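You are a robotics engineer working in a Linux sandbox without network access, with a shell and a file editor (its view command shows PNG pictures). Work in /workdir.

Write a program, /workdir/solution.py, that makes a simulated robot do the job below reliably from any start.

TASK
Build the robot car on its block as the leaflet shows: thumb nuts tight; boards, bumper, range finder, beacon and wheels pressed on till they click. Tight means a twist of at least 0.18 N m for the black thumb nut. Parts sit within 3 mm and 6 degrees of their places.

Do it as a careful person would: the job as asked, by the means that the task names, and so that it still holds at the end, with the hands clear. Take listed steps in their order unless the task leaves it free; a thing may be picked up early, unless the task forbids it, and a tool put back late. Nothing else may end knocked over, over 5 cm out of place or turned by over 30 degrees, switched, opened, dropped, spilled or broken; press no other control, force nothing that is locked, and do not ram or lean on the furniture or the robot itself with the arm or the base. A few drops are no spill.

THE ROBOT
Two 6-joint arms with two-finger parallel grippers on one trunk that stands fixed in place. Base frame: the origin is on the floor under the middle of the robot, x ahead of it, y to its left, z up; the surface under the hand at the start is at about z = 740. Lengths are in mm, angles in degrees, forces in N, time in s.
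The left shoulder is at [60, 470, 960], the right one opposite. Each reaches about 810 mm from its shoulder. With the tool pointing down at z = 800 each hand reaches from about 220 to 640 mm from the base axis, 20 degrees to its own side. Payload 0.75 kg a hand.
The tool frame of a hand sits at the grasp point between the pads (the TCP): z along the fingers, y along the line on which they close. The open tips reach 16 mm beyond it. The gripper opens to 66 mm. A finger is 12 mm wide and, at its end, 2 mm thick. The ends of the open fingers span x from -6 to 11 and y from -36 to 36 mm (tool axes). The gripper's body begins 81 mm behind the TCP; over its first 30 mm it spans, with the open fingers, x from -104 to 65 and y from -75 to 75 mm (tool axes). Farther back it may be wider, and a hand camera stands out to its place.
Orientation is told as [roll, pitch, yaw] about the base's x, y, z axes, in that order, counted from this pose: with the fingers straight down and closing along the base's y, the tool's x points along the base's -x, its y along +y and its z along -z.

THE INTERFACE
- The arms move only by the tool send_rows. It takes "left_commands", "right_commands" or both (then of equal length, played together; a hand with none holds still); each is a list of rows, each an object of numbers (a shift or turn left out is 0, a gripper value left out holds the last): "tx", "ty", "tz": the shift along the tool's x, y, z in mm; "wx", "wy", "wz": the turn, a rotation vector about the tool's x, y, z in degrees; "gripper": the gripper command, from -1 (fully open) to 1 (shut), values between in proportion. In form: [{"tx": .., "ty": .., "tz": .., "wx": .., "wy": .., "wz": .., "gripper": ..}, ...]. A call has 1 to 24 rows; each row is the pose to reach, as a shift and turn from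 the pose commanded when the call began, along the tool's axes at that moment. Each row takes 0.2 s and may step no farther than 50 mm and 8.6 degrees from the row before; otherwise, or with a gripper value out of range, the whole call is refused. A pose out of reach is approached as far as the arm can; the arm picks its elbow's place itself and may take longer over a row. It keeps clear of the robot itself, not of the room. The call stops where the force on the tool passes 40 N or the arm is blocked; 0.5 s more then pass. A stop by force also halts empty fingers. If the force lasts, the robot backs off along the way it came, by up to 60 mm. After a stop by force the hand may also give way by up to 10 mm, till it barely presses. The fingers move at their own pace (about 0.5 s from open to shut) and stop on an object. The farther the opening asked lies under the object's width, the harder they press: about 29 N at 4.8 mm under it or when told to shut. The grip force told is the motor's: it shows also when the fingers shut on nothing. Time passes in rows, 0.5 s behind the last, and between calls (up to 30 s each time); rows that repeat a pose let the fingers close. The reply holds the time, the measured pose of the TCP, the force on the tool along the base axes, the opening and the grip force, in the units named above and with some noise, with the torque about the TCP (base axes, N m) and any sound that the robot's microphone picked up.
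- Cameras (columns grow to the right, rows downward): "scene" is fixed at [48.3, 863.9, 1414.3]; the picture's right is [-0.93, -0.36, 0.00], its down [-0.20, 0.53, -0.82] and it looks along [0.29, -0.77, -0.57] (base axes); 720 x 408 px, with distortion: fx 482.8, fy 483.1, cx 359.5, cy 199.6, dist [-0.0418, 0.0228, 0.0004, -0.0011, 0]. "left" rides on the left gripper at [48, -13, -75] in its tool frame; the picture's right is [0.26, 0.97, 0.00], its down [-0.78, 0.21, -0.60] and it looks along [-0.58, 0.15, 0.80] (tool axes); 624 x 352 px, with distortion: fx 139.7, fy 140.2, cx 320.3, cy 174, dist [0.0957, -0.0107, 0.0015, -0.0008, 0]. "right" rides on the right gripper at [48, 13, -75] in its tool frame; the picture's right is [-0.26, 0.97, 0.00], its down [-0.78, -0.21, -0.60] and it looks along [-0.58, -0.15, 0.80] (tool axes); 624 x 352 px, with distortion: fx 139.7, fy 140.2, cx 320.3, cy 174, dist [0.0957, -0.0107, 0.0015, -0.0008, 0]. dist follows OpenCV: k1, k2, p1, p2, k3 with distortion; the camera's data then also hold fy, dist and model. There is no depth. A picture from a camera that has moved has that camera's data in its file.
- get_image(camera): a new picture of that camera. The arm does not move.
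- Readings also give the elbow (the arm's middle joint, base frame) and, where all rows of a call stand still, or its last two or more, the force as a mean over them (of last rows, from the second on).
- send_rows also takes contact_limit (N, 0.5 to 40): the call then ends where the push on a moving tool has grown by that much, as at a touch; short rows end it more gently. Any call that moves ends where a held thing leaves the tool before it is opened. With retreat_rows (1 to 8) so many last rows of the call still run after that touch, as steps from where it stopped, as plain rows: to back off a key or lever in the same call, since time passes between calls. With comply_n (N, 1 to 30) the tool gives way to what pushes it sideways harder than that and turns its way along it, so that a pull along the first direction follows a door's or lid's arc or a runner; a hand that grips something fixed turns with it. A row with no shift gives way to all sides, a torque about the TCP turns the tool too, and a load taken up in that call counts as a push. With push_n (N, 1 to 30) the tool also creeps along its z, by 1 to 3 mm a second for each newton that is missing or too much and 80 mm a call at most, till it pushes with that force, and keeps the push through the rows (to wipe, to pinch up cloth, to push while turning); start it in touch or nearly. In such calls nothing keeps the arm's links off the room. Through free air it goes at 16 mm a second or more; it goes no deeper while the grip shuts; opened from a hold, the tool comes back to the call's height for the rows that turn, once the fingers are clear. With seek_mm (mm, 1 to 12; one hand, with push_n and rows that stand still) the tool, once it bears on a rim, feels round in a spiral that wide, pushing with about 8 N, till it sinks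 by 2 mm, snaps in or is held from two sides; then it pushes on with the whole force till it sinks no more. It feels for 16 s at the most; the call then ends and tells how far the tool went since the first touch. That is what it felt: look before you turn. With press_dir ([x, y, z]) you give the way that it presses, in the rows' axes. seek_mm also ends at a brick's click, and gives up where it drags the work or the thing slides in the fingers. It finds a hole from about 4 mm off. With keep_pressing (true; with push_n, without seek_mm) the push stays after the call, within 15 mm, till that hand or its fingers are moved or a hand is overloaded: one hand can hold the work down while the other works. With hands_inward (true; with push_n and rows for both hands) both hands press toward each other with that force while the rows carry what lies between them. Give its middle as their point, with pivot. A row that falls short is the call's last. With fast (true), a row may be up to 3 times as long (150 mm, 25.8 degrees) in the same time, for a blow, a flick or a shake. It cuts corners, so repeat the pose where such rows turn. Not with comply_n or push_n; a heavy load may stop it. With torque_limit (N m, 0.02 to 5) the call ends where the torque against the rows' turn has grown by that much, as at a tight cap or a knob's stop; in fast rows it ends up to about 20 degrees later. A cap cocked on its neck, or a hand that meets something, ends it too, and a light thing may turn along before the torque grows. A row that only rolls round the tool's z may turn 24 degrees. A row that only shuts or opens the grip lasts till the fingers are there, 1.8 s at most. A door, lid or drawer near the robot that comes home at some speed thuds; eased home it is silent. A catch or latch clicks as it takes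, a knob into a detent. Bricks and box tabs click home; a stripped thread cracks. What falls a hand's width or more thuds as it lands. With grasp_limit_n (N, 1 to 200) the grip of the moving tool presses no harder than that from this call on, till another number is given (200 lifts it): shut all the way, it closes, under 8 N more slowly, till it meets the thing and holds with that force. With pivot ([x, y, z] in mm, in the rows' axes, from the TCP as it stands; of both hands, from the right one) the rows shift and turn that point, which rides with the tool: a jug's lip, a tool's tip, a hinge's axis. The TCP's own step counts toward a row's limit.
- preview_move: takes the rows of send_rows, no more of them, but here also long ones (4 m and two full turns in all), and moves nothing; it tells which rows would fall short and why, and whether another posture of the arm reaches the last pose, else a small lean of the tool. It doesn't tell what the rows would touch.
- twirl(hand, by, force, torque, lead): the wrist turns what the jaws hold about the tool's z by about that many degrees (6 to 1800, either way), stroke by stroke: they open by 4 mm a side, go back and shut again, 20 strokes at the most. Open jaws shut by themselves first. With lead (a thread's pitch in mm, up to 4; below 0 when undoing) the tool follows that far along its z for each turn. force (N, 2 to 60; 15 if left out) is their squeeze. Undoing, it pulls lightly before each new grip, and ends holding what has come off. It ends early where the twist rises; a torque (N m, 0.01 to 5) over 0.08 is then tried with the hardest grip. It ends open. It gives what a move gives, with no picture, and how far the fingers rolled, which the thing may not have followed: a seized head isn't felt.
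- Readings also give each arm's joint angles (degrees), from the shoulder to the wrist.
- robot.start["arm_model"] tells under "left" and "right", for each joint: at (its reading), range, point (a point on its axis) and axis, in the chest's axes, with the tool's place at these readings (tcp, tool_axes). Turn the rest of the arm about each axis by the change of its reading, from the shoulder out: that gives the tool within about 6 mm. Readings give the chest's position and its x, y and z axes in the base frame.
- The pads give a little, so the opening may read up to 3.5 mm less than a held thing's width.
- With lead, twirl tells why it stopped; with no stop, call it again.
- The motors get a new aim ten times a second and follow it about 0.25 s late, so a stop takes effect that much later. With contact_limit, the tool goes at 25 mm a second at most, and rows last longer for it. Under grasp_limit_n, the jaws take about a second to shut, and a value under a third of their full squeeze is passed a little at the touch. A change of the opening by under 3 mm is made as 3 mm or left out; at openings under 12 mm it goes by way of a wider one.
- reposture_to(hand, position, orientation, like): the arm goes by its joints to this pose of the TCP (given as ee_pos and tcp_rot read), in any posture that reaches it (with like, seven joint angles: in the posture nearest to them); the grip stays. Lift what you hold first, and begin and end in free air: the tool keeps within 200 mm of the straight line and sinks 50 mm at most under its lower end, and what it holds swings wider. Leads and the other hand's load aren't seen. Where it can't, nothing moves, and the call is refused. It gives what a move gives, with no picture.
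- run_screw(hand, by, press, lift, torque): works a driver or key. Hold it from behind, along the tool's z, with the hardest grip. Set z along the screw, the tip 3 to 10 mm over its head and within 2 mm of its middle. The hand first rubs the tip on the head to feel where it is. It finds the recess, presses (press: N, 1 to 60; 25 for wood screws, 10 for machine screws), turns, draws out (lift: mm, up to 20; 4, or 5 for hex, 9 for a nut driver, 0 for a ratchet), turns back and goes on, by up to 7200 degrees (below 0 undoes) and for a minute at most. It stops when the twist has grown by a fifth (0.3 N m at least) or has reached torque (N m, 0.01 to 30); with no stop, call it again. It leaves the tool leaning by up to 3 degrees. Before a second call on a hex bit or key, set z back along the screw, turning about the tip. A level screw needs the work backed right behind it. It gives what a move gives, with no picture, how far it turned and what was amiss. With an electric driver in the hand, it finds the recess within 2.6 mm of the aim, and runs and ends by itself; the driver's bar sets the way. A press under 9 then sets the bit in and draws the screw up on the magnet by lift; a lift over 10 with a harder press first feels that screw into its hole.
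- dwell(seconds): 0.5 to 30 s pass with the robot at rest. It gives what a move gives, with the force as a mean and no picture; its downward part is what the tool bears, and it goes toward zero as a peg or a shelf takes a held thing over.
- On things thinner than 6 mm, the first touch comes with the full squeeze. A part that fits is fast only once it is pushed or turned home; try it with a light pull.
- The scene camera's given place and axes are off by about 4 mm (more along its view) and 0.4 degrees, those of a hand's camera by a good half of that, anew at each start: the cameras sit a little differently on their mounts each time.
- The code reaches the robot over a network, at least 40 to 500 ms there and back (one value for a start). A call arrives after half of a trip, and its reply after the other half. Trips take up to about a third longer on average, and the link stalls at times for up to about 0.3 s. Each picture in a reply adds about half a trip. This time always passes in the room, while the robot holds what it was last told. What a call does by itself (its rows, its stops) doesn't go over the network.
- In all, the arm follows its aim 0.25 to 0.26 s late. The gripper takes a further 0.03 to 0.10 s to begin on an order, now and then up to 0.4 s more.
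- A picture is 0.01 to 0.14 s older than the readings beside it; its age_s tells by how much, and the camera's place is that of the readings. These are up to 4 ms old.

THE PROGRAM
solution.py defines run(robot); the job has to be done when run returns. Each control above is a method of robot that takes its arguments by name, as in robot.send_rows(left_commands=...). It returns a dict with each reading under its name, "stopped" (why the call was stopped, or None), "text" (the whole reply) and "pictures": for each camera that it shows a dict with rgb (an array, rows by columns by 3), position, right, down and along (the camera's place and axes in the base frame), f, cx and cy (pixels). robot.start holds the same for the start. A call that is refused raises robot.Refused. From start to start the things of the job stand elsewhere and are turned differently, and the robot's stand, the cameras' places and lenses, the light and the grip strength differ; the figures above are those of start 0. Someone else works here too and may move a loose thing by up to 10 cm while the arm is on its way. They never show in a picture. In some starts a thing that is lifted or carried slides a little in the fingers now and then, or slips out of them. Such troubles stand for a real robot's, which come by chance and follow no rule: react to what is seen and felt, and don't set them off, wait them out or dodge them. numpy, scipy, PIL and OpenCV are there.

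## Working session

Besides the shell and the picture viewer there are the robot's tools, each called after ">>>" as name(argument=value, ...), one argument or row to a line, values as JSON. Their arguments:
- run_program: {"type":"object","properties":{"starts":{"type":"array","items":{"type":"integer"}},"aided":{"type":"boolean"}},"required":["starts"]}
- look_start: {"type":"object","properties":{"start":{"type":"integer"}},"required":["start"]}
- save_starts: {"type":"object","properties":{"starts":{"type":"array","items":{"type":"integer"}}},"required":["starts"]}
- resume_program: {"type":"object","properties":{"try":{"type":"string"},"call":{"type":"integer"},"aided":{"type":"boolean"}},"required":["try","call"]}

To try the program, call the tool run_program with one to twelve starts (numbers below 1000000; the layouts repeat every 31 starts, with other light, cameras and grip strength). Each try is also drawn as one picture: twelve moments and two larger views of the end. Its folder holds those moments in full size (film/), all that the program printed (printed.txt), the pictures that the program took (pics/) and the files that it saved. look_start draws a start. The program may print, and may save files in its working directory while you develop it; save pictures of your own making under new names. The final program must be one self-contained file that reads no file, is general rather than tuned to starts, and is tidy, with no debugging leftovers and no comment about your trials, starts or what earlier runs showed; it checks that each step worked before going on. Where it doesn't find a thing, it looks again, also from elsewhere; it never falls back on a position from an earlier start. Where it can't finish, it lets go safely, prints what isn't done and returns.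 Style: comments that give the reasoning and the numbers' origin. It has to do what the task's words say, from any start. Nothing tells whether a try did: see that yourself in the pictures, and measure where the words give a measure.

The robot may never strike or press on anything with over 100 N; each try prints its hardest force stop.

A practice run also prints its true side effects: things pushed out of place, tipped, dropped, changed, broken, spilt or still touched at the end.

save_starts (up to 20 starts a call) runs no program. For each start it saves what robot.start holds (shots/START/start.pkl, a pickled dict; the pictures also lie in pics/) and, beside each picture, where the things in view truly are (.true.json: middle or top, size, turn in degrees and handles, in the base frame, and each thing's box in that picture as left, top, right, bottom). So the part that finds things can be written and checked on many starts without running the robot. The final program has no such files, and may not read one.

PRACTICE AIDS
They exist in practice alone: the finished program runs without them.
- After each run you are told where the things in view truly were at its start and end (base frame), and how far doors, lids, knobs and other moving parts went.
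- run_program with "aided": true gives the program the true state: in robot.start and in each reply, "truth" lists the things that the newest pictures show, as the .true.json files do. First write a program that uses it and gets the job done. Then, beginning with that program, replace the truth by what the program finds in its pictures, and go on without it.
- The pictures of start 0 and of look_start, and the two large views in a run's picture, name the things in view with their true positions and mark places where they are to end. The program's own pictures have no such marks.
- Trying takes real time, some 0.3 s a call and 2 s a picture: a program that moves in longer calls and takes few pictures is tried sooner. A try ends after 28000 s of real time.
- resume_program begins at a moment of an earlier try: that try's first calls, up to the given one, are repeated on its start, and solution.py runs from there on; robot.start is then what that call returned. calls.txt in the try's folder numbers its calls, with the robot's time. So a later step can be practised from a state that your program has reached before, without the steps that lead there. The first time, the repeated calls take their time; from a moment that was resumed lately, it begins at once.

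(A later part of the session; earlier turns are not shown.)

```bash
cd /workdir && cat dev/n.sh && cat src/f_kit.py src/i_move.py
```

```text
#!/bin/bash
# notes of the newest (or given) run
d=$(ls -d /workdir/runs/${1}* | tail -1); cut -c1-${2:-170} $d/notes.txt; tail -5 $d/printed.txt 2>/dev/null | cut -c1-200


# ----------------------------------------------------------------------------------------------
# The parts: their places in the car and where they can be gripped.
# ----------------------------------------------------------------------------------------------

CHASSIS_TOP = 783.8
DECK_TOP = 44.5
ON_BACK = turn(Y * -90)
PINCH = np.array([2.6, 0.0, 14.0])      # the middle of the fingertips' faces, in the tool's axes


# Points of a fingertip's face that are 2.5 mm or more from its end.
PAD = grid((-1.5, 2.6, 6.8), [0], (13.5, 11, 8))
# The jaws needn't meet a part square to its faces: 12 degrees of slant along the closing line bring the
# wrist 45 mm nearer to the shoulder, or out of a neighbour's way. A hard part turns half way back.
SLANTS = (0, 6, -6, 12, -12)


class Grip:
    """A pose of the tool in a part's frame as it comes and once the jaws are shut, the width held there
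    and the opening to come with. In a rough grip the part may turn, so it only serves to bring it nearer."""

    def __init__(self, T, width, spare, cost, slant=0, kept=1.0, rough=False):
        self.T, self.shut = T, T @ pose(PINCH, turn(X * slant * (kept - 1))) @ pose(-PINCH)
        self.width, self.opening = width, min(width + spare, FULLY_OPEN)
        self.cost, self.slant, self.rough = cost, abs(slant), rough


def pinches(axis, width, places, spare=14.0, cost=0.0, slants=SLANTS, kept=0.5):
    """All grips that close along an axis on one of these places; the first place is the best."""
    grips = []
    for y, angle, slant in itertools.product((axis, -axis), range(0, 360, 6), slants):
        z = turn(axis * angle) @ (Y if axis[2] else Z)
        R = np.c_[np.cross(y, z), y, z] @ turn(X * slant)
        grips += [Grip(pose(place - R @ PINCH, R), width / np.cos(np.radians(slant)), spare,
                       cost + 0.04 * norm(np.subtract(place, places[0])) + abs(slant) / 4, slant, kept)
                  for place in places]
    return grips


class Part(Node):
    """seat is its place on the chassis, and entry how far out of that it meets its guides or stud.
    It looks the same every period degrees about its axis (0: it is round). push is the most that it
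    gets to make it click, and thread how far it is screwed down, at 1 mm a turn. lying is how it is
    turned when it lies on the table as it came."""

    def __init__(self, name, solids, seat, entry, grips, period=360, axis=Z, push=0, thread=0, lying=np.eye(3)):
        super().__init__(name, np.eye(4), solids)
        self.seat, self.entry, self.period, self.axis = flat(*seat), entry, period, axis
        self.grips = [grip for grip in grips if self.pinched(grip.T, grip.width)]
        self.push, self.thread, self.lying = push, thread, lying
        self.out = axis if axis[2] else axis * np.sign(seat[1])      # the way in which it would come off
        self.skin = surface(solids, 90)
        self.size, self.reach = np.sqrt(self.skin[3] * len(self.skin[0])), np.abs(self.corners[:, :2]).max()
        self.found = self.fitted = False
        self.grip, self.votes = None, 0.0      # how it is held; how sure it is which way round it lies

    def pinched(self, tool, width):
        """Whether both fingertips bear on it, with the tool at this pose in its frame."""
        pads = apply(tool, np.vstack([PAD + Y * s * (width / 2 - 1) for s in SIDES]))
        return distance(self.solids, pads).reshape(2, -1).min(1).max() < 0.5

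    def fits_by(self, grip):
        """Whether it can be put in its seat by this grip: held far from its middle, it would turn in the
        jaws when it meets a rim."""
        return not grip.rough and (not self.period or abs(apply(grip.T, PINCH)[1]) < (21 if self.push else 30))

    def resting(self, R):
        """Its pose when it lies on the table, turned by R, with its middle over the origin."""
        return pose((*-(R @ self.middle)[:2], TABLE_TOP - (self.corners @ R[2]).min()), R)

    def raised(self):
        """How high it is over the table."""
        return apply(self.world(), self.corners)[:, 2].min() - TABLE_TOP

    def twins(self, T):
        return [T @ pose(R=turn(self.axis * angle)) for angle in range(0, 360, self.period or 12)]

    def twin(self, T, like):
        return min(self.twins(T), key=lambda twin: norm(turn_of(inverse(twin) @ like)))

    def off(self, T):
        """By how many mm and degrees it is off a pose."""
        here = self.world()
        if not self.period:
            angle = np.degrees(np.arccos(min((here[:3, :3] @ self.axis) @ (T[:3, :3] @ self.axis), 1)))
        else:
            angle = norm(turn_of(inverse(self.twin(T, here)) @ here))
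        return norm(self.centre() - apply(T, self.middle)), angle

    def rests(self):
        """The turns in which it can lie: as it came, and on each face of its hull from which it takes
        a tilt of 10 degrees to topple it. Those that look alike count once."""
        hull, weight, rests = ConvexHull(self.corners), self.skin[0].mean(0), [self.lying]
        for *down, offset in np.unique(hull.equations.round(2), axis=0):
            R = Rotation.align_vectors(-Z, down)[0].as_matrix()
            points = (self.corners - weight) @ R.T
            sole = ConvexHull(points[points[:, 2] < points[:, 2].min() + 0.6, :2], qhull_options="QJ")
            steady = -sole.equations[:, 2].max() > -points[:, 2].min() * np.tan(np.radians(10))
            if steady and all(T[2, :3] @ R[2] < 0.97 for rest in rests for T in self.twins(pose(R=rest))):
                rests.append(R)
        return rests


def kit():
    """In the leaflet's order."""
    motor = (pinches(Y, 18.2, [(4, 0, 14), (9, 0, 16), (-9, 0, 14), (-20, 0, 13.5), (-27, 0, 14.5), (28, 0, 17)])
             + pinches(Z, 21.6, [(6, 0, 11)], cost=1, slants=[0]))
    nut = pinches(Y, 25.4, [(0, 0, 10)], slants=[0])
    wheel = pinches(Y, 25.4, [(0, 0, 27), (0, 0, 29.5)], kept=0.9)
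    # The deck is wider than the jaws. They take the range finder's guides, which lie nearly in line
    # with its weight, and as low down as the lean allows: the guides are only 5 mm high.
    # The camera has to be on the outer side, or the deck would hide the car from it.
    deck = [grip for grip in pinches(X, 22.1, grid([-102.55], (13.2, -13.2), (7.1, 7.7, 8.3, 8.9)), spare=8,
                                     slants=[0])
            if grip.T[1, 0] * apply(grip.T, PINCH)[1] > 0]
    for grip in deck:
        grip.cost = apply(grip.T, PINCH)[2] - 7.1 + 20 * abs(grip.T[1, 2])      # leaning, it holds badly
    return [
        Part("left motor", motor_model(1), (57.65, 42, 0), 8, motor),
        Part("right motor", motor_model(-1), (57.65, -42, 0), 8, motor),
        Part("cell pack", cells_model(), (5, 0, 0), 9, pinches(X, 29.6, grid([0], (0, 10, -10, 20, -20), [17]))
             + pinches(Y, 57.8, [(0, 0, 17)], cost=1) + pinches(Z, 29.6, [(0, 0, 15)], cost=1), 180),
        Part("motor clamp", clamp_model(), (75, 0, 17), 40,
             pinches(X, 22.4, [*grid([0], (0, 12, -12, 24, -24), (5.5, 7)), (0, 42, 7.5), (0, -42, 7.5)])
             + [grip for s in SIDES for grip in pinches(Y, 23.8, grid([0], [s * 28], (14.5, 16.5)), cost=2)], 180),
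        Part("bumper", bumper_model(), (-102, 0, 0), 5, pinches(X, 17.5, grid([-2], (0, 12, -12, 28, -28, 42, -42), [13]))
             + pinches(Z, 19.8, [(0, 0, 10)], cost=1), push=33),
        Part("driver board", driver_model(), (-41, 0, 0), 6, pinches(X, 43, grid([0], [0], (4, 5.5)))
             + pinches(Y, 43, grid([0], [0], (4, 5.5))), push=25),
        Part("long spacer", spacer_model(40), (-75, 0, 0), 57, pinches(Y, 15.6, [(0, 0, 28), (0, 0, 20)], slants=[0]), 0),
        Part("short spacer", spacer_model(13), (75, 0, 27), 30, pinches(Y, 15.6, [(0, 0, 7.5)], slants=[0]), 0),
        Part("deck", deck_model(), (0, 0, 40), 17, deck),
        Part("front nut", nut_model(), (-75, 0, DECK_TOP), 12.5, nut, 0, thread=6),
        Part("rear nut", nut_model(), (75, 0, DECK_TOP), 12.5, nut, 0, thread=6),
        Part("controller board", controller_model(), (27.2, 0, DECK_TOP), 5,
             pinches(X, 60.6, [*grid([0], (0, 10, -10, 20, -20), (4.5, 6)), (0, 32, 5), (0, -32, 5)]), push=21),
        Part("breadboard", breadboard_model(), (-35.85, 0, DECK_TOP), 5,
             pinches(X, 44, [*grid([0], (0, 6, -6, 12, -12), (5.5, 7)), (0, 30, 6), (0, -30, 6)]), push=25),
        Part("battery", battery_model(), (101.15, 0, DECK_TOP), 18, pinches(Y, 26, [(0, 0, 32), (0, 0, 25), (0, 0, 39)])
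             + pinches(X, 17, [(0, 0, 32), (0, 0, 25)]), 180),
        Part("beacon", beacon_model(), (-74.8, -30, DECK_TOP), 5, pinches(Y, 16.2, [(0, 0, 20)]), 0,
             push=17, lying=ON_BACK),
        Part("range finder", finder_model(), (-104.05, 0, DECK_TOP), 5, pinches(Y, 44.8, [(2, 0, 18.2)]),
             push=21, lying=ON_BACK),
        Part("left wheel", wheel_model(), (78.7, 70, 11), 7, wheel, 0, Y, push=17),
        Part("right wheel", wheel_model(), (78.7, -70, 11), 7, wheel, 0, Y, push=17)]


# ----------------------------------------------------------------------------------------------
# Handling: taking a part up, carrying it and letting it go.
# ----------------------------------------------------------------------------------------------

ROOM = 20.0             # mm kept from everything on a long move; the joints trail by up to half of it
MOVED = 125.0           # mm round its place in which a part is looked for first: it may be moved by 100
# Six-steps in the tool's axes: how a part sits off in the jaws as a rule (it can pivot about y), and how
# it may have slid along the pads or been wrenched round.
IN_GRIP = np.array([0.7, 0.4, 0.5, 0.5, 2, 0.7])
SLIDES = grid(evenly(9, 1.5), [0], evenly(9, 1.5) + 3, [0], evenly(15, 3), [0])
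WRENCHES = grid([0], [0], evenly(1.5, 1.5), evenly(9, 1.5), evenly(3, 3), evenly(9, 1.5))
# Six-steps in the room's axes: how a part may have come to lie on a rim.
SHIFTS = grid(evenly(6, 1.5), evenly(6, 1.5), evenly(7.5, 1.5) + 1.5, [0], [0], [0])
TILTS = grid([0], [0], evenly(3, 1.5), evenly(12, 4), evenly(12, 4), evenly(15, 3))


def clearly_better(agreement, than):
    return agreement > 1.3 * than + 0.05


class Handler(Bench):

    def obstacles(self, but=None):
        return [node for node in self.known() + self.unseen if node is not but]

    def use(self, arm):
        """Make room for this arm."""
        for other in self.arms:
            if other is not arm and norm(other.tool.T[:3, 3] - station(other.side, *PARKED)[:3, 3]) > 60:
                self.travel(other, station(other.side, *PARKED))

    def travel(self, arm, goal, width=None):
        """Go to a pose by the lowest arc that keeps clear; the shoulder lifts it in the middle."""
        points = hand_points(max(arm.width, width or 0))[0][::2]
        if arm.held:
            points = np.vstack([points, apply(arm.held.T, np.vstack([arm.held.corners, arm.held.skin[0]]))])
        obstacles, t = self.obstacles(arm.held), np.linspace(0, 1, 25)
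        best = (-np.inf, None)
        for lift in (0, 2, 4, 7, 10, 14, 20, 28):
            wait = min(lift / 30, 0.2)
            path = arm.q + np.outer(np.clip((t - wait) / (1 - 2 * wait), 0, 1), arm.joints(goal) - arm.q)
            path[:, 1] -= lift * np.minimum(1, np.minimum(t, 1 - t) / 0.3)
            swept = np.array([apply(arm.true_pose(q), points) for q in path])
            room = np.array([min(clearance(obstacles, p, 0.0, ROOM), arm.over_platform(q, points) + 8)
                             for p, q in zip(swept, path)])
            near_ends = [room[k] - 2 + 0.15 * np.linalg.norm(swept[:, 0] - swept[k, 0], axis=1) for k in (0, -1)]
            best = max(best, ((room - np.minimum(ROOM, np.minimum(*near_ends))).min(), path), key=lambda b: b[0])
            if best[0] >= 0:
                break
        note("travel", arm.side, best[0], arm.tool.T[:3, 3].round(), goal[:3, 3].round()) if best[0] < 0 else None
        self.check(arm, arm.follow(best[1], width=width))

    def check(self, arm, stopped):
        if arm.held and arm.width < 5:
            raise Failed(f"the {arm.held.name} fell out of the jaws")
        if stopped:
            raise Failed(f"the {arm.side} arm was stopped ({stopped})")

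    def go(self, arm, goal, pace=0.4, free=True):
        self.check(arm, arm.follow(arm.line(goal), pace, free=free))

    # Looking.

    def scene(self, arm, part):
        return self.with_last(part) + arm.fingers

    def inspect(self, arm, part, reaches=(6, 3), view=None):
        """Fit the tool and this part to a picture. Returns how well the part agrees."""
        view = view or arm.view()
        wanted = [node for node in self.car() + [self.studs] if node is not part] + [part]
        before, was = arm.tool.T, part.T  # dev
        agreement = arm.sight(view, self.scene(arm, part), [part], wanted, reaches)
        debug(self, arm, view, self.scene(arm, part), part, agreement, before, was)
        return agreement[part][0]

    def jostle(self, part, views, nodes):
        """Fit a part that may lie askew on something, near where it is taken to be."""
        for view, steps in itertools.product(views[:1], (SHIFTS, TILTS)):
            snap(view, nodes, [part], part, steps @ adjoint(inverse(part.world()) @ pose(part.centre())).T, 20)
        part.expect((2, 2, 2, 4, 4, 4), pose(part.centre()))
        return fit(views, nodes, [part], [part], (6, 4, 3))[part][0]

    def around(self, place, radius):
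        cells = lattice((-radius, radius), (-radius, radius), 4)
        return cells[np.linalg.norm(cells, axis=1) <= radius] + (*place[:2], 0)

    def still_there(self, arm, part, view):
        """Whether no other place near by suits the part clearly better than the one remembered."""
        evidence = [Evidence(view, self.with_last(part)[:-1], arm.fingers)]
        remembered, places = part.T, self.around(part.centre(), MOVED) + Z * part.raised()
        stayed = self.fit_on_table(part, remembered, evidence, (12, 6, 3))
        there = part.T
        score, T = self.guess(part, evidence, places, remembered[:3, :3])
        moved, part.T = (0, there) if T is None else self.judge(part, T, evidence)
        shift, angle = part.off(there)
        note("there?", part.name, stayed, "else", score, moved, shift, angle)
        part.T = there
        return stayed > AGREES / 2 and (moved < max(AGREES, 1.25 * stayed) or (shift < 4 and angle < 10))

    def look_for(self, part):
        """Look from above round the place where a part was last, then over the whole table."""
        part.attach(None)
        part.found, part.votes, evidence, last = False, 0.0, [], part.T
        tops = cv2.dilate(relief([node for node in self.known() if node is not self.leaflet]), np.ones((9, 9)))
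        place = part.centre() * (1, 1, 0) + Z * (TABLE_TOP + tops[on_map(part.centre())])
        near = [(arm, T) for arm in sorted(self.arms, key=lambda a: norm(SHOULDERS[a.side] - place))
                for T in self.viewpoints(arm, place, 190, (-110, 0, 110))]
        everywhere = [(arm, station(arm.side, *s)) for arm in self.arms for s in SURVEY]
        for stops, cells in ((near[:3], self.around(place, 1.5 * MOVED)),
                             (everywhere, lattice(*TABLE_AREA, 5) + Y * self.chassis.T[1, 3])):
            for arm, T in stops:
                self.use(arm)
                self.travel(arm, T, FULLY_OPEN)
                evidence.append(self.glance(arm))
            places = np.unique(np.vstack([cells, cells + Z * tops[on_map(cells)][:, None]]), axis=0)
            agreement, part.T = max(self.candidates(part, last, evidence, places), key=lambda c: c[0])
            if agreement > AGREES:
                part.found = True
                return
        part.T = last
        raise Failed(f"the {part.name} can't be found")

    def candidates(self, part, last, evidence, places):
        """Poses at which a lost part may be, with how well they agree. The less likely ones count less:
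        that it has fallen over, or lies askew."""
        guesses = [(last, 1.0)]
        for k, R in enumerate(part.rests()):
            left = places
            for _ in range(3):
                T = self.guess(part, evidence, left, R)[1]
                if T is not None:
                    guesses.append((T, 0.85 if k else 1.0))
                    left = left[np.linalg.norm((left - apply(T, part.middle))[:, :2], axis=1) > 20]
        for T, likely in guesses:
            part.T = last
            agreement, part.T = self.judge(part, T, evidence)
            note("seek", part.name, likely, agreement, part.centre().round(), part.raised()) if agreement > 0.12 else None
            yield agreement * likely, part.T
            agreement = self.jostle(part, showing(part, evidence)[:3], self.with_last(part))
            note("seek askew", agreement, part.centre().round(), part.raised()) if agreement > 0.2 else None
            yield agreement * likely * 0.7 * (part.raised() > -3), part.T

    def watch(self, arm, share=1.0):
        """See how the held part sits in the jaws. One picture hardly tells how far it has gone along the
        camera's view, so a slide is rather taken to go the way of its weight."""
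        part, pinch = arm.held, arm.tool.T @ pose(PINCH)
        if part.grip.rough:
            return
        view, nodes, was = arm.view(), self.scene(arm, part), part.T
        play = IN_GRIP + (0, 0, 0, part.grip.slant / 3, 0, 0)
        part.expect(play, pinch)
        (still, points), moved = fit([view], nodes, [part], [part], (5, 3))[part], []
        for steps, looser in ((SLIDES, (1.5, 1, 2, 1, 3, 1)), (WRENCHES, (1, 1, 1, 4, 1, 3))):
            part.T, shifts = was, steps[:, :3] @ pinch[:3, :3].T
            odds = 1 - 0.025 * np.linalg.norm(shifts[:, :2], axis=1) - 0.005 * np.abs(shifts[:, 2])
            snap(view, nodes, [part], part, steps @ adjoint(inverse(part.world()) @ pinch).T, 28, odds)
            part.expect(play * looser, pinch)
            moved.append((fit([view], nodes, [part], [part], (8, 5, 3))[part][0], part.T))
        agreement, part.T = max(moved, key=lambda m: m[0])
        if (agreement - still) * np.sqrt(points) > 1.8:        # the looser fit gains up to 1.3 by chance
            note("SLID", part.name, still, np.array([m[0] for m in moved]), step_of(inverse(pose(PINCH)) @ part.T @ inverse(was) @ pose(PINCH)), arm.width)
        else:
            part.T = was
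        part.expect(play * share, pinch)
        if self.inspect(arm, part, (5, 3), view) < AGREES / 2:
            raise Failed(f"the {part.name} doesn't show where it should be in the jaws")

    # Gripping and letting go.

    def approach(self, leg):
        """Bring the hand over the part and look. Returns whether it lies the way round that was planned for."""
        arm, part = leg.arm, leg.part
        part.T = leg.start
        self.use(arm)
        self.travel(arm, backed(part.T @ leg.grip.T, STANDOFF), leg.grip.opening)
        view = arm.view()
        if not self.still_there(arm, part, view):
            raise Failed(f"the {part.name} isn't where it was")
        part.expect(ON_TABLE, pose(part.centre()))
        self.inspect(arm, part, view=view)
        if part is self.breadboard:           # only its nubs tell its ends apart
            part.votes += rather(view, self.scene(arm, part), part, part.T @ flat(0, 0, 0, 180))
            note("FLIP" if part.votes < 0 else "votes", part.votes / 1e4)
            if part.votes < 0:
                part.T, part.votes = part.T @ flat(0, 0, 0, 180), -part.votes
                return False
        return True

    def pick(self, arm, part, grip):
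        self.go(arm, backed(part.T @ grip.T, 16))
        part.expect((1.5, 1.5, 0.3, 0.2, 0.2, 2), pose(part.centre()))
        if self.inspect(arm, part) < AGREES / 2:
            raise Failed(f"the {part.name} isn't where it was")
        arm.settle(backed(part.T @ grip.T, 16), (1, 1, 3), PINCH, 3)
        arm.settle(part.T @ grip.T, (1.2, 1.2, 1.0), PINCH, 4)
        note("gripping", part.name, arm.miss(part.T @ grip.T, PINCH))
        if part is self.deck:                 # the tips go down on it, to get all the height of the guides
            self.go(arm, shifted(part.T @ grip.T, -Z * 3), 0.2, free=False)
        arm.grip(0)
        note("width", arm.width, grip.width)
        if not (7 if grip.rough else grip.width - 5.7) < arm.width < grip.width + 2.3:      # the pads give by 1.7
            raise Failed(f"the jaws didn't get the {part.name}")
        lift = LIFT if part.raised() < 30 else max(LIFT, part.entry + HOVER)      # off the car, clear of its stud
        # The jaws have centred it and turned it square to themselves.
        six = step_of(inverse(arm.tool.T) @ part.T @ grip.T) * (1, 0, 1, 0, 1, 0)
        part.T, part.parent, part.grip, arm.held = step(six) @ inverse(grip.shut), arm.tool, grip, part
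        self.go(arm, shifted(arm.tool.T, Z * lift))
        self.watch(arm)

    def holding(self, arm, T):
        """The tool's pose at which the held part has the pose T."""
        return T @ inverse(arm.held.T)

    def has_room(self, arm, T):
        """Whether the hand can put the part there as it really holds it."""
        tool = self.holding(arm, T)
        room = clearance(self.obstacles(arm.held), apply(tool, hand_points(arm.width)[0]))
        note("room", room, arm.joints(tool)) if room < 0.5 or arm.slack(tool) < 0.7 else None
        return arm.slack(tool) > 0.1 and room > -1.5

    def let_go(self, arm, opening, parent=None):
        """The arm eases off first, or it would spring away and take the part along."""
        arm.send([arm.balanced()] * 2)
        if arm.held:
            arm.held.attach(parent)
        arm.held = None
        arm.grip(opening)
        arm.follow(arm.line(backed(arm.tool.T, STANDOFF)), 0.4)

    def set_down(self, arm, T):
        part = arm.held
        self.travel(arm, self.holding(arm, shifted(T, Z * LIFT)))
        self.watch(arm)
        self.go(arm, self.holding(arm, shifted(T, -Z * 1.5)), 0.25, free=False)
        self.let_go(arm, max(arm.width + 14, part.grip.opening))
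        part.T, part.found = T, not part.grip.rough
        if part.found:
            part.expect(ON_TABLE, pose(part.centre()))
            self.inspect(arm, part, (8, 5, 3))
```

```bash
cd /workdir && cat src/j_build.py
```

```text
# ----------------------------------------------------------------------------------------------
# Building.
# ----------------------------------------------------------------------------------------------

# A part goes in from about 1 mm off, and the arm scatters by half of that.
# The third number turns it, by so many mm at its ends.
PECKS = [(0, 0, 0), (0, 0, 0), *[(*p, 0) for p in circle((0, 0), 1.1, 6)[[0, 3, 1, 4, 2, 5]]], (0, 0, 1), (0, 0, -1),
         *[(*p, k % 3 - 1) for k, p in enumerate(circle((0, 0), 2.1, 11)[np.arange(11) * 4 % 11])]]
TIGHT = 0.18            # N m, from the task
IN_SEAT = (0.7, 0.7, 0.3, 0.2, 0.2, 2)        # the play that guides and studs leave a part
MOST_TILT = 4.0         # degrees at which a part still goes into guides that leave it 2 mm
MOST_LEGS, MOST_TROUBLES = 24, 8              # for one part


def tilted(T, angle):
    return [pose(T[:3, 3], turn((x, y, 0)) @ T[:3, :3]) for x, y in circle((0, 0), angle, 8)]


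class Builder(Handler):

    def __init__(self, robot):
        super().__init__(robot)
        self.done, self.leg = [], None

    def seat(self, part):
        """What goes on the deck goes where the deck really is."""
        on_deck = self.deck.fitted and part.seat[2, 3] == DECK_TOP and not part.thread
        return (self.deck.world() @ inverse(self.deck.seat) if on_deck else self.chassis.T) @ part.seat

    def next_leg(self, part):
        """If a loose part leaves no room for a grip, that part is taken out of the way first."""
        seats, obstacles = part.twins(self.seat(part)), self.obstacles(part)
        loose = [p for p in self.parts if p in obstacles and not p.fitted]
        for goals in (seats, [T for seat in seats for T in tilted(seat, MOST_TILT)]):
            if leg := plan(self.arms, part, goals, obstacles):
                return leg
            if wish := plan(self.arms, part, goals, [node for node in obstacles if node not in loose]):
                for other in loose:
                    if np.isinf(crowding(part, wish.start, wish.grip, False, [other])):
                        if leg := plan(self.arms, other, [], self.obstacles(other)):
                            return leg
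        raise Failed(f"no hand has the reach and the room for the {part.name}")

    def install(self, part):
        """After any trouble the hand is freed and the part looked for anew."""
        handled, troubles = part, 0
        for _ in range(MOST_LEGS):
            self.leg = None
            try:
                for lost in (handled, part):
                    if not lost.found:
                        self.look_for(lost)
                leg = self.leg = self.next_leg(part)
                handled = leg.part
                note("leg", handled.name, leg.arm.side, leg.cost, leg.last, "lean", [round(np.degrees(np.arccos(-(T @ leg.grip.T)[2, 2].clip(-1, 1)))) for T in (leg.start, leg.end)], apply(leg.grip.T, PINCH), "slant", leg.grip.slant, "ROUGH" * leg.grip.rough)
                if self.approach(leg):
                    self.pick(leg.arm, leg.part, leg.grip)
                    if leg.last:
                        return self.insert(leg.arm, part, part.twin(self.seat(part), leg.end))
                    self.set_down(leg.arm, leg.end)
            except Failed as trouble:
                print(f"Trouble: {trouble}.")
                note("TROUBLE", trouble)
                if self.leg:
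                    self.withdraw(self.leg)
                handled.found, troubles = False, troubles + 1
                if troubles == MOST_TROUBLES:
                    break
        raise Failed(f"the {part.name} couldn't be fitted")

    def withdraw(self, leg):
        """Free the hand: a part that it still holds goes back to where it was taken from."""
        arm, part = leg.arm, leg.arm.held
        if part and arm.width > 5:
            try:
                self.go(arm, shifted(arm.tool.T, part.out * (part.entry + HOVER)), 0.25, free=False)
                return self.set_down(arm, leg.start)
            except Failed as trouble:
                print(f"Trouble: {trouble}.")
                note("TROUBLE in withdrawing", trouble)
        self.let_go(arm, max(arm.width + RELEASE, leg.grip.opening))

    def pecks(self, arm, seat, mouth=(0, 0, 0)):
        """Lower the held part again and again, each time a little beside, and yield where its mouth
        has got to. Sliding it about on the rim instead would drag the chassis along."""
        part = arm.held
        axes, entry = np.c_[X, np.cross(part.out, X), part.out], part.entry

        def above(height, x=0.0, y=0.0, twist=0.0):
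            yaw = np.degrees(twist / part.reach) * bool(part.period)
            return self.holding(arm, shifted(seat @ flat(0, 0, 0, yaw), axes @ (x, y, height)))

        def off():
            return (apply(part.world(), mouth) - apply(seat, mouth)) @ axes

        self.travel(arm, above(entry + HOVER))
        self.watch(arm, 0.4)
        for count, beside in enumerate(PECKS):
            if not self.has_room(arm, shifted(seat, part.out * 3)):
                raise Failed(f"the {part.name} has slid too far in the jaws")
            self.go(arm, above(entry + 5, *beside), 0.25)
            if count % 3 == 0:
                self.watch(arm, 0.4)
            self.go(arm, above(max(entry - 9, -2), *beside), 0.1, free=False)
            note("peck", np.array(beside), off())
            yield off()
            self.go(arm, above(entry + 10, *off()[:2], beside[2]), free=False)
        raise Failed(f"the {part.name} doesn't go in")

    def insert(self, arm, part, seat):
        """Only at the very end of the arm's reach does a part go in tilted."""
        goal = max([seat] + tilted(seat, MOST_TILT / 2) + tilted(seat, MOST_TILT),
                   key=lambda T: min(arm.slack(self.holding(arm, shifted(T, -Z * 2))), 1.2))
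        note("TILTED", turn_of(goal @ inverse(seat)), arm.slack(self.holding(arm, shifted(goal, -Z * 2)))) if goal is not seat else None
        (self.hinge if part is self.deck else self.click_in if part.push else self.lower_in)(arm, goal)
        wide = np.vstack([apply(backed(arm.tool.T, by), hand_points(part.grip.opening)[0]) for by in (0, 20, STANDOFF)])
        roomy = clearance(self.obstacles(part), wide) > 3
        self.let_go(arm, part.grip.opening if roomy else min(part.grip.opening, part.grip.width + RELEASE), self.chassis)
        self.verify(arm, part, shifted(seat, Z * part.thread))

    def lower_in(self, arm, seat):
        """Heights are known to 2.5 mm or so; a part is in once it is 4 mm under the rim."""
        part = arm.held
        for off in self.pecks(arm, seat):
            if off[2] < max(part.entry - 4, part.thread + 3.5):
                self.go(arm, self.holding(arm, shifted(seat, (*off[:2], part.thread - 3))), 0.2, free=False)
                height = part.world()[2, 3] - seat[2, 3]
                note("lowered", height)
                if height < part.thread + 4:
                    return

    def click_in(self, arm, seat):
        """The guides are too low to tell their rim from the catch for sure, but the click tells.
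        The part is pressed where it lands lower than it has so far, and now and then in any case."""
        part, clicks, rim = arm.held, arm.clicks, arm.held.entry + 0.3
        try:
            for count, off in enumerate(self.pecks(arm, seat)):
                if arm.clicks == clicks and (off[2] < rim - 1.3 or count % 4 == 3):
                    self.press(arm, part.centre(), -part.out, part.push)
                    rim = min(rim, off[2] + 0.6)
                    if arm.clicks == clicks:      # the push may have turned it in the jaws
                        self.watch(arm)
                if arm.clicks > clicks:
                    return
        except Failed:
            if arm.clicks == clicks:              # what has clicked must never be pulled at
                raise

    def press(self, arm, point, way, most):
        """Push ever harder till something clicks, then ease off."""
        start, goal, clicks = arm.q.copy(), arm.q.copy(), arm.clicks
        for force in range(9, most + 1, 4):
            last, goal = goal, start + arm.bearing(start, point, way * force)
            stopped = arm.follow([last, goal], 0.3, free=False)
            note("press", force, arm.clicks - clicks, stopped and stopped[:60], arm.reply[arm.side + "_contact_force"])
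            if stopped:                       # the robot has eased off by itself
                return
            if arm.clicks > clicks:
                break
        arm.follow([goal, arm.q], 0.5, free=False)

    def hinge(self, arm, seat):
        """Thread the deck on the front stud with its rear end up, then swing that down on the other."""
        deck, front = arm.held, seat @ flat(-75, 0, 0)

        def swung(rear_up, beside=0.0):
            return front @ step((0, 0, 0, 0, -np.degrees(rear_up / 150), np.degrees(beside / 150))) @ flat(75, 0, 0)

        def over(x):
            """The height of the hole at x; the deck may tip in the jaws, so this takes a look."""
            self.watch(arm)
            note("hole", x, apply(inverse(seat) @ deck.world(), (x, 0, 0)))
            return apply(inverse(seat) @ deck.world(), (x, 0, 0))[2]

        off = next(off for off in self.pecks(arm, swung(10), (-75, 0, 0))
                   if off[2] < deck.entry - 4 and over(-75) < deck.entry - 3)
        off[2] = deck.entry - 7
        for beside in (0, 0, 1.2, -1.2, 0, 2.4, -2.4, 3.6, -3.6):
            self.go(arm, self.holding(arm, shifted(swung(11, beside), off)), 0.2, free=False)
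            self.go(arm, self.holding(arm, shifted(swung(1, beside), off)), 0.1, free=False)
            if over(75) < deck.entry - 2.5:
                return self.go(arm, self.holding(arm, shifted(seat, (*off[:2], -2.5))), 0.2, free=False)
        raise Failed("the deck doesn't go on the rear stud")

    def verify(self, arm, part, seat):
        """A part is in its seat if it has clicked, or unless it clearly shows to be raised or turned."""
        view, released = arm.view(), part.T
        seat = part.twin(seat, part.world())
        part.T = inverse(self.chassis.T) @ seat
        part.expect(IN_SEAT, pose(part.centre()))
        seated, T = self.inspect(arm, part, view=view), part.T
        part.T = released
        elsewhere = self.jostle(part, [view], self.scene(arm, part))
        if not clearly_better(elsewhere, max(seated, 0.75 * AGREES)):
            part.T = T
        rise = part.centre()[2] - apply(seat, part.middle)[2]
        yaw = abs(turn_of(inverse(seat) @ part.world())[2]) * bool(part.period)
        note("placed", part.name, seated, "else", elsewhere, rise, yaw)
        if not part.push and max(rise, np.radians(yaw) * part.reach) > 2.5:
            raise Failed(f"the {part.name} sits {rise:.0f} mm high and {yaw:.0f} degrees askew")
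        part.T, part.fitted = T, True

    def tighten(self, nut):
        """Whether a nut has gone down only shows from the side."""
        way = stroke(self.arms, nut, self.seat(nut), self.obstacles(nut))
        if way is None:
            raise Failed(f"no hand has room to turn the {nut.name}")
        arm, grip, yaws = way
        for _ in range(4):
            try:
                self.screw(nut, arm, grip, yaws)
                for T in itertools.islice(self.viewpoints(arm, nut.centre(), 60, (0, 40, -40), 40), 1):
                    self.travel(arm, T)
                return self.verify(arm, nut, self.seat(nut))
            except Failed as trouble:
                print(f"Trouble: {trouble}.")
                note("TROUBLE", trouble)
                self.let_go(arm, grip.width + 14)
        raise Failed(f"the {nut.name} isn't tight")

    def screw(self, nut, arm, grip, yaws):
        """Run a nut down stroke by stroke, counting its turns, then turn on till the jaws slip, which they
        do at 0.4 N m or so."""
        seat, opening, longest = self.seat(nut), grip.width + NUT_PLAY, yaws[0] - yaws[-1]

        def height():
            return nut.T[2, 3] - DECK_TOP

        def sink(by):
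            nut.T = shifted(nut.seat, Z * np.clip(height() - by, 0, nut.thread))

        def tools(span):
            """Aimed 1 mm low, so that the hand never lifts the car by the nut."""
            return np.array([seat @ flat(0, 0, height() - 1, yaw) @ grip.T for yaw in yaws if yaw <= yaws[-1] + span])

        def swing(span, width, pieces=1, **options):
            """Go back with open jaws, then clockwise. Returns the torque read after each piece."""
            path, twists = arm.joints(tools(span)), []
            back = arm.joints(tools(longest))[::-1]
            back = back[np.abs(back - arm.q).sum(1).argmin():len(path)]
            self.check(arm, arm.follow(np.vstack([arm.q, back[1:], path[0]]), width=opening))
            for piece in np.array_split(path[1:], pieces):
                stopped = arm.follow(np.vstack([arm.q, piece]), width=width, free=False, **options)
                twists.append(np.nan if stopped else arm.reply[arm.side + "_wrist_torque"][2])
            note(span, stopped and stopped[:70], height(), arm.width, np.array(twists), arm.miss(tools(span)[-1], PINCH))
            if arm.width < grip.width - 4:
                raise Failed(f"the jaws missed the {nut.name}")
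            return np.array(twists)

        sink(0)
        note("stroke", arm.side, np.degrees(np.arccos(-grip.T[2, 2])), yaws[0], yaws[-1], height())
        self.use(arm)
        self.travel(arm, backed(tools(0)[0], STANDOFF), opening)
        self.sight_car(arm, arm.view())
        arm.settle(tools(0)[0], (1.2, 1.2, 1.5), PINCH, 3)
        count = 0
        while height() > 0.4:
            # In a long stroke the jaws would walk off a tight nut, so the last turns stop at a rising twist.
            span, count = min(longest, max(height() * 360 - 100, 36)), count + 1
            if np.isnan(swing(span, 0, **({"torque_limit": 0.15} if height() < 2.5 else {}))[0]):
                break
            sink(span / 360)
            if count % (1 + 280 // longest) == 0:
                self.sight_car(arm, arm.view())
        # The torque that is read holds the joints' friction; strokes with open jaws tell how much at most.
        # The knurl makes the jaws' hold rise and fall every 30 degrees, so it is read thrice a stroke.
        friction, twists = np.nanmax([0, *swing(36, opening, 3), *swing(36, opening, 3)]), [0, 0]
        while len(twists) < 1100 // min(longest, 36) and sorted(twists)[-2] < 1.5 * TIGHT:
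            twists.append(np.nan_to_num(swing(36, 0, 3) - friction).max())
            sink(min(longest, 36) / 360)
        note("twists", np.array(twists))
        self.let_go(arm, opening)
        if sorted(twists)[-2] < TIGHT:
            raise Failed(f"the {nut.name} didn't get tight")

    def review(self):
        """Look at both ends of the finished car from both sides. Returns the outer parts that never show."""
        outside = [part for part in self.parts if part.seat[2, 3] > 30 or "wheel" in part.name or part.name == "bumper"]
        best = dict.fromkeys(outside, 0.0)
        for arm, end in itertools.product(self.arms, (-90, 40)):
            self.use(arm)
            for T in itertools.islice(self.viewpoints(arm, self.deck.centre() + X * end, 150, (0, 30, -30), 35), 1):
                self.travel(arm, T, FULLY_OPEN)
                seen = arm.sight(arm.view(), self.known() + arm.fingers, [], self.car())
                best = {part: max(best[part], seen[part][0]) for part in outside}
        note("review", {part.name: round(agreement, 2) for part, agreement in best.items()})
        return [part for part in outside if best[part] < AGREES / 2]

    def build(self):
        self.find_all(self.survey())
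        for part in self.parts:
            if not part.found:                # it would be an obstacle that isn't known
                with contextlib.suppress(Failed):
                    self.look_for(part)
        checkpoint(self, "found")  # dev
        self.assemble()  # dev

    def assemble(self):  # dev
        for part in self.parts:
            if part.fitted: continue  # dev
            self.install(part)
            if part.thread:
                self.tighten(part)
            self.done.append(part)
            checkpoint(self, part.name)  # dev
        for part in self.review():
            self.done.remove(part)

    def rest(self):
        """Put down what a hand still holds, and take both hands away."""
        for arm in self.arms:
            with contextlib.suppress(Failed):
                if arm.held:
                    self.withdraw(self.leg)
                self.travel(arm, station(arm.side, *PARKED), FULLY_OPEN)


def run(robot):
    builder = Builder(robot)
    try:
        builder.build()
    except Exception as trouble:              # whatever it is, the hands have to let go safely
        print(f"Stopped: {trouble}.")
    builder.rest()
    missing = [part.name for part in builder.parts if part not in builder.done]
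    print("Not done: " + ", ".join(missing) + "." if missing else "The car is built.")
```

```bash
cd /workdir && dev/n.sh 049_start11 200 | tail -90
```

```text
seek long spacer 0.85 0.19 [ 455. -182.  760.] -0.00
seek askew 0.22 [ 459. -187.  762.] 0.68
seek long spacer 0.85 0.36 [431. -93. 760.] 0.00
seek askew 0.44 [433. -93. 762.] 1.44
TROUBLE no hand has the reach and the room for the long spacer
glance right 0.44 [ 0.19  0.12 -0.2   0.    0.01 -0.01]
glance right 0.47 [-0.27 -0.12 -0.54  0.01 -0.05  0.01]
glance right 0.38 [-0.2  -0.05 -0.22  0.02  0.01  0.06]
seek long spacer 1.00 0.33 [431. -93. 760.] -0.00
seek askew 0.39 [435. -93. 751.] -9.60
seek askew 0.24 [ 455. -179.  757.] -4.30
seek long spacer 1.00 0.24 [428. -93. 760.] -0.00
seek askew 0.40 [428. -93. 753.] -7.76
seek long spacer 0.85 0.22 [ 445. -192.  748.] -0.00
seek askew 0.25 [ 444. -189.  757.] 8.27
seek long spacer 0.85 0.17 [ 435. -206.  748.] 0.00
seek long spacer 0.85 0.50 [441. -88. 748.] -0.00
seek askew 0.24 [441. -88. 739.] -12.82
seek long spacer 0.85 0.19 [ 437. -192.  760.] -0.01
TROUBLE no hand has the reach and the room for the long spacer
glance right 0.42 [ 0.28 -0.17 -0.21  0.02  0.01 -0.03]
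glance right 0.48 [-0.16 -0.19 -0.23  0.03 -0.03  0.02]
glance right 0.47 [-0.36  0.03 -0.06  0.03 -0.05  0.04]
seek long spacer 1.00 0.43 [439. -89. 748.] -0.00
seek askew 0.48 [437. -91. 754.] 4.11
seek long spacer 1.00 0.16 [ 457. -182.  760.] -0.00
seek askew 0.27 [ 456. -181.  753.] -7.47
seek long spacer 1.00 0.31 [431. -94. 760.] 0.00
seek askew 0.24 [433. -94. 766.] 5.95
seek long spacer 0.85 0.20 [ 447. -191.  748.] -0.00
seek askew 0.20 [ 445. -189.  755.] 6.16
seek long spacer 0.85 0.14 [ 434. -210.  748.] -0.00
seek long spacer 0.85 0.13 [ 443. -186.  760.] -0.01
seek long spacer 0.85 0.37 [429. -94. 760.] -0.00
seek askew 0.40 [432. -94. 754.] -5.96
TROUBLE no hand has the reach and the room for the long spacer
glance right 0.44 [ 0.09 -0.05 -0.22  0.   -0.02 -0.01]
glance right 0.43 [-0.22 -0.16 -0.33  0.02 -0.04  0.01]
glance right 0.47 [-0.23 -0.06 -0.07  0.03 -0.01  0.05]
seek long spacer 1.00 0.54 [437. -90. 748.] -0.01
seek askew 0.25 [439. -91. 739.] -11.48
seek long spacer 1.00 0.17 [ 455. -181.  760.] -0.00
seek long spacer 1.00 0.13 [ 442. -194.  760.] -0.00
seek long spacer 1.00 0.32 [428. -94. 760.] 0.00
seek askew 0.46 [427. -93. 756.] -4.60
seek long spacer 0.85 0.21 [ 447. -191.  748.] -0.00
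seek askew 0.22 [ 445. -190.  756.] 6.82
seek long spacer 0.85 0.16 [ 436. -207.  748.] -0.00
seek long spacer 0.85 0.60 [438. -89. 748.] -0.00
seek askew 0.46 [439. -91. 743.] -6.52
seek long spacer 0.85 0.16 [ 437. -194.  760.] -0.01
TROUBLE no hand has the reach and the room for the long spacer
glance right 0.43 [ 0.07 -0.16 -0.25  0.03 -0.03 -0.02]
glance right 0.43 [-0.1  -0.08 -0.2   0.   -0.01  0.02]
glance right 0.46 [-0.17 -0.06 -0.12  0.04 -0.    0.06]
seek long spacer 1.00 0.53 [437. -91. 748.] -0.01
seek askew 0.46 [439. -92. 742.] -8.87
seek long spacer 1.00 0.12 [ 451. -188.  760.] 0.00
seek long spacer 0.85 0.21 [ 447. -192.  748.] 0.00
seek long spacer 0.85 0.14 [ 433. -211.  748.] -0.00
seek long spacer 0.85 0.50 [438. -89. 748.] -0.00
seek askew 0.33 [439. -91. 740.] -11.03
seek long spacer 0.85 0.17 [ 452. -181.  760.] -0.00
seek askew 0.22 [ 454. -178.  757.] -3.76
seek long spacer 0.85 0.15 [ 437. -194.  760.] -0.00
seek long spacer 0.85 0.30 [425. -94. 767.] 7.00
seek askew 0.34 [429. -93. 769.] 7.97
TROUBLE no hand has the reach and the room for the long spacer
glance right 0.46 [ 0.23 -0.12 -0.29  0.03  0.02 -0.01]
glance right 0.47 [-0.21 -0.11 -0.22  0.01 -0.04  0.01]
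glance right 0.47 [-0.33 -0.05 -0.01  0.04 -0.04  0.05]
seek long spacer 1.00 0.51 [435. -91. 748.] -0.01
seek askew 0.29 [437. -92. 740.] -8.81
seek askew 0.21 [ 456. -180.  763.] 2.25
seek long spacer 1.00 0.15 [ 438. -195.  760.] -0.01
seek long spacer 0.85 0.20 [ 445. -193.  748.] -0.00
seek askew 0.22 [ 446. -189.  759.] 8.63
seek long spacer 0.85 0.14 [ 435. -208.  748.] -0.00
seek long spacer 0.85 0.15 [ 454. -181.  760.] -0.00
seek askew 0.22 [ 458. -183.  751.] -9.97
seek long spacer 0.85 0.15 [ 437. -195.  760.] -0.00
seek long spacer 0.85 0.33 [432. -94. 760.] 0.00
seek askew 0.39 [433. -94. 751.] -9.10
TROUBLE no hand has the reach and the room for the long spacer
FAILED the long spacer couldn't be fitted 
Trouble: no hand has the reach and the room for the long spacer.
Trouble: no hand has the reach and the room for the long spacer.
Trouble: no hand has the reach and the room for the long spacer.
Stopped: the long spacer couldn't be fitted.
Not done: long spacer, short spacer, deck, front nut, rear nut, controller board, breadboard, battery, beacon, range finder, left wheel, right wheel.
```

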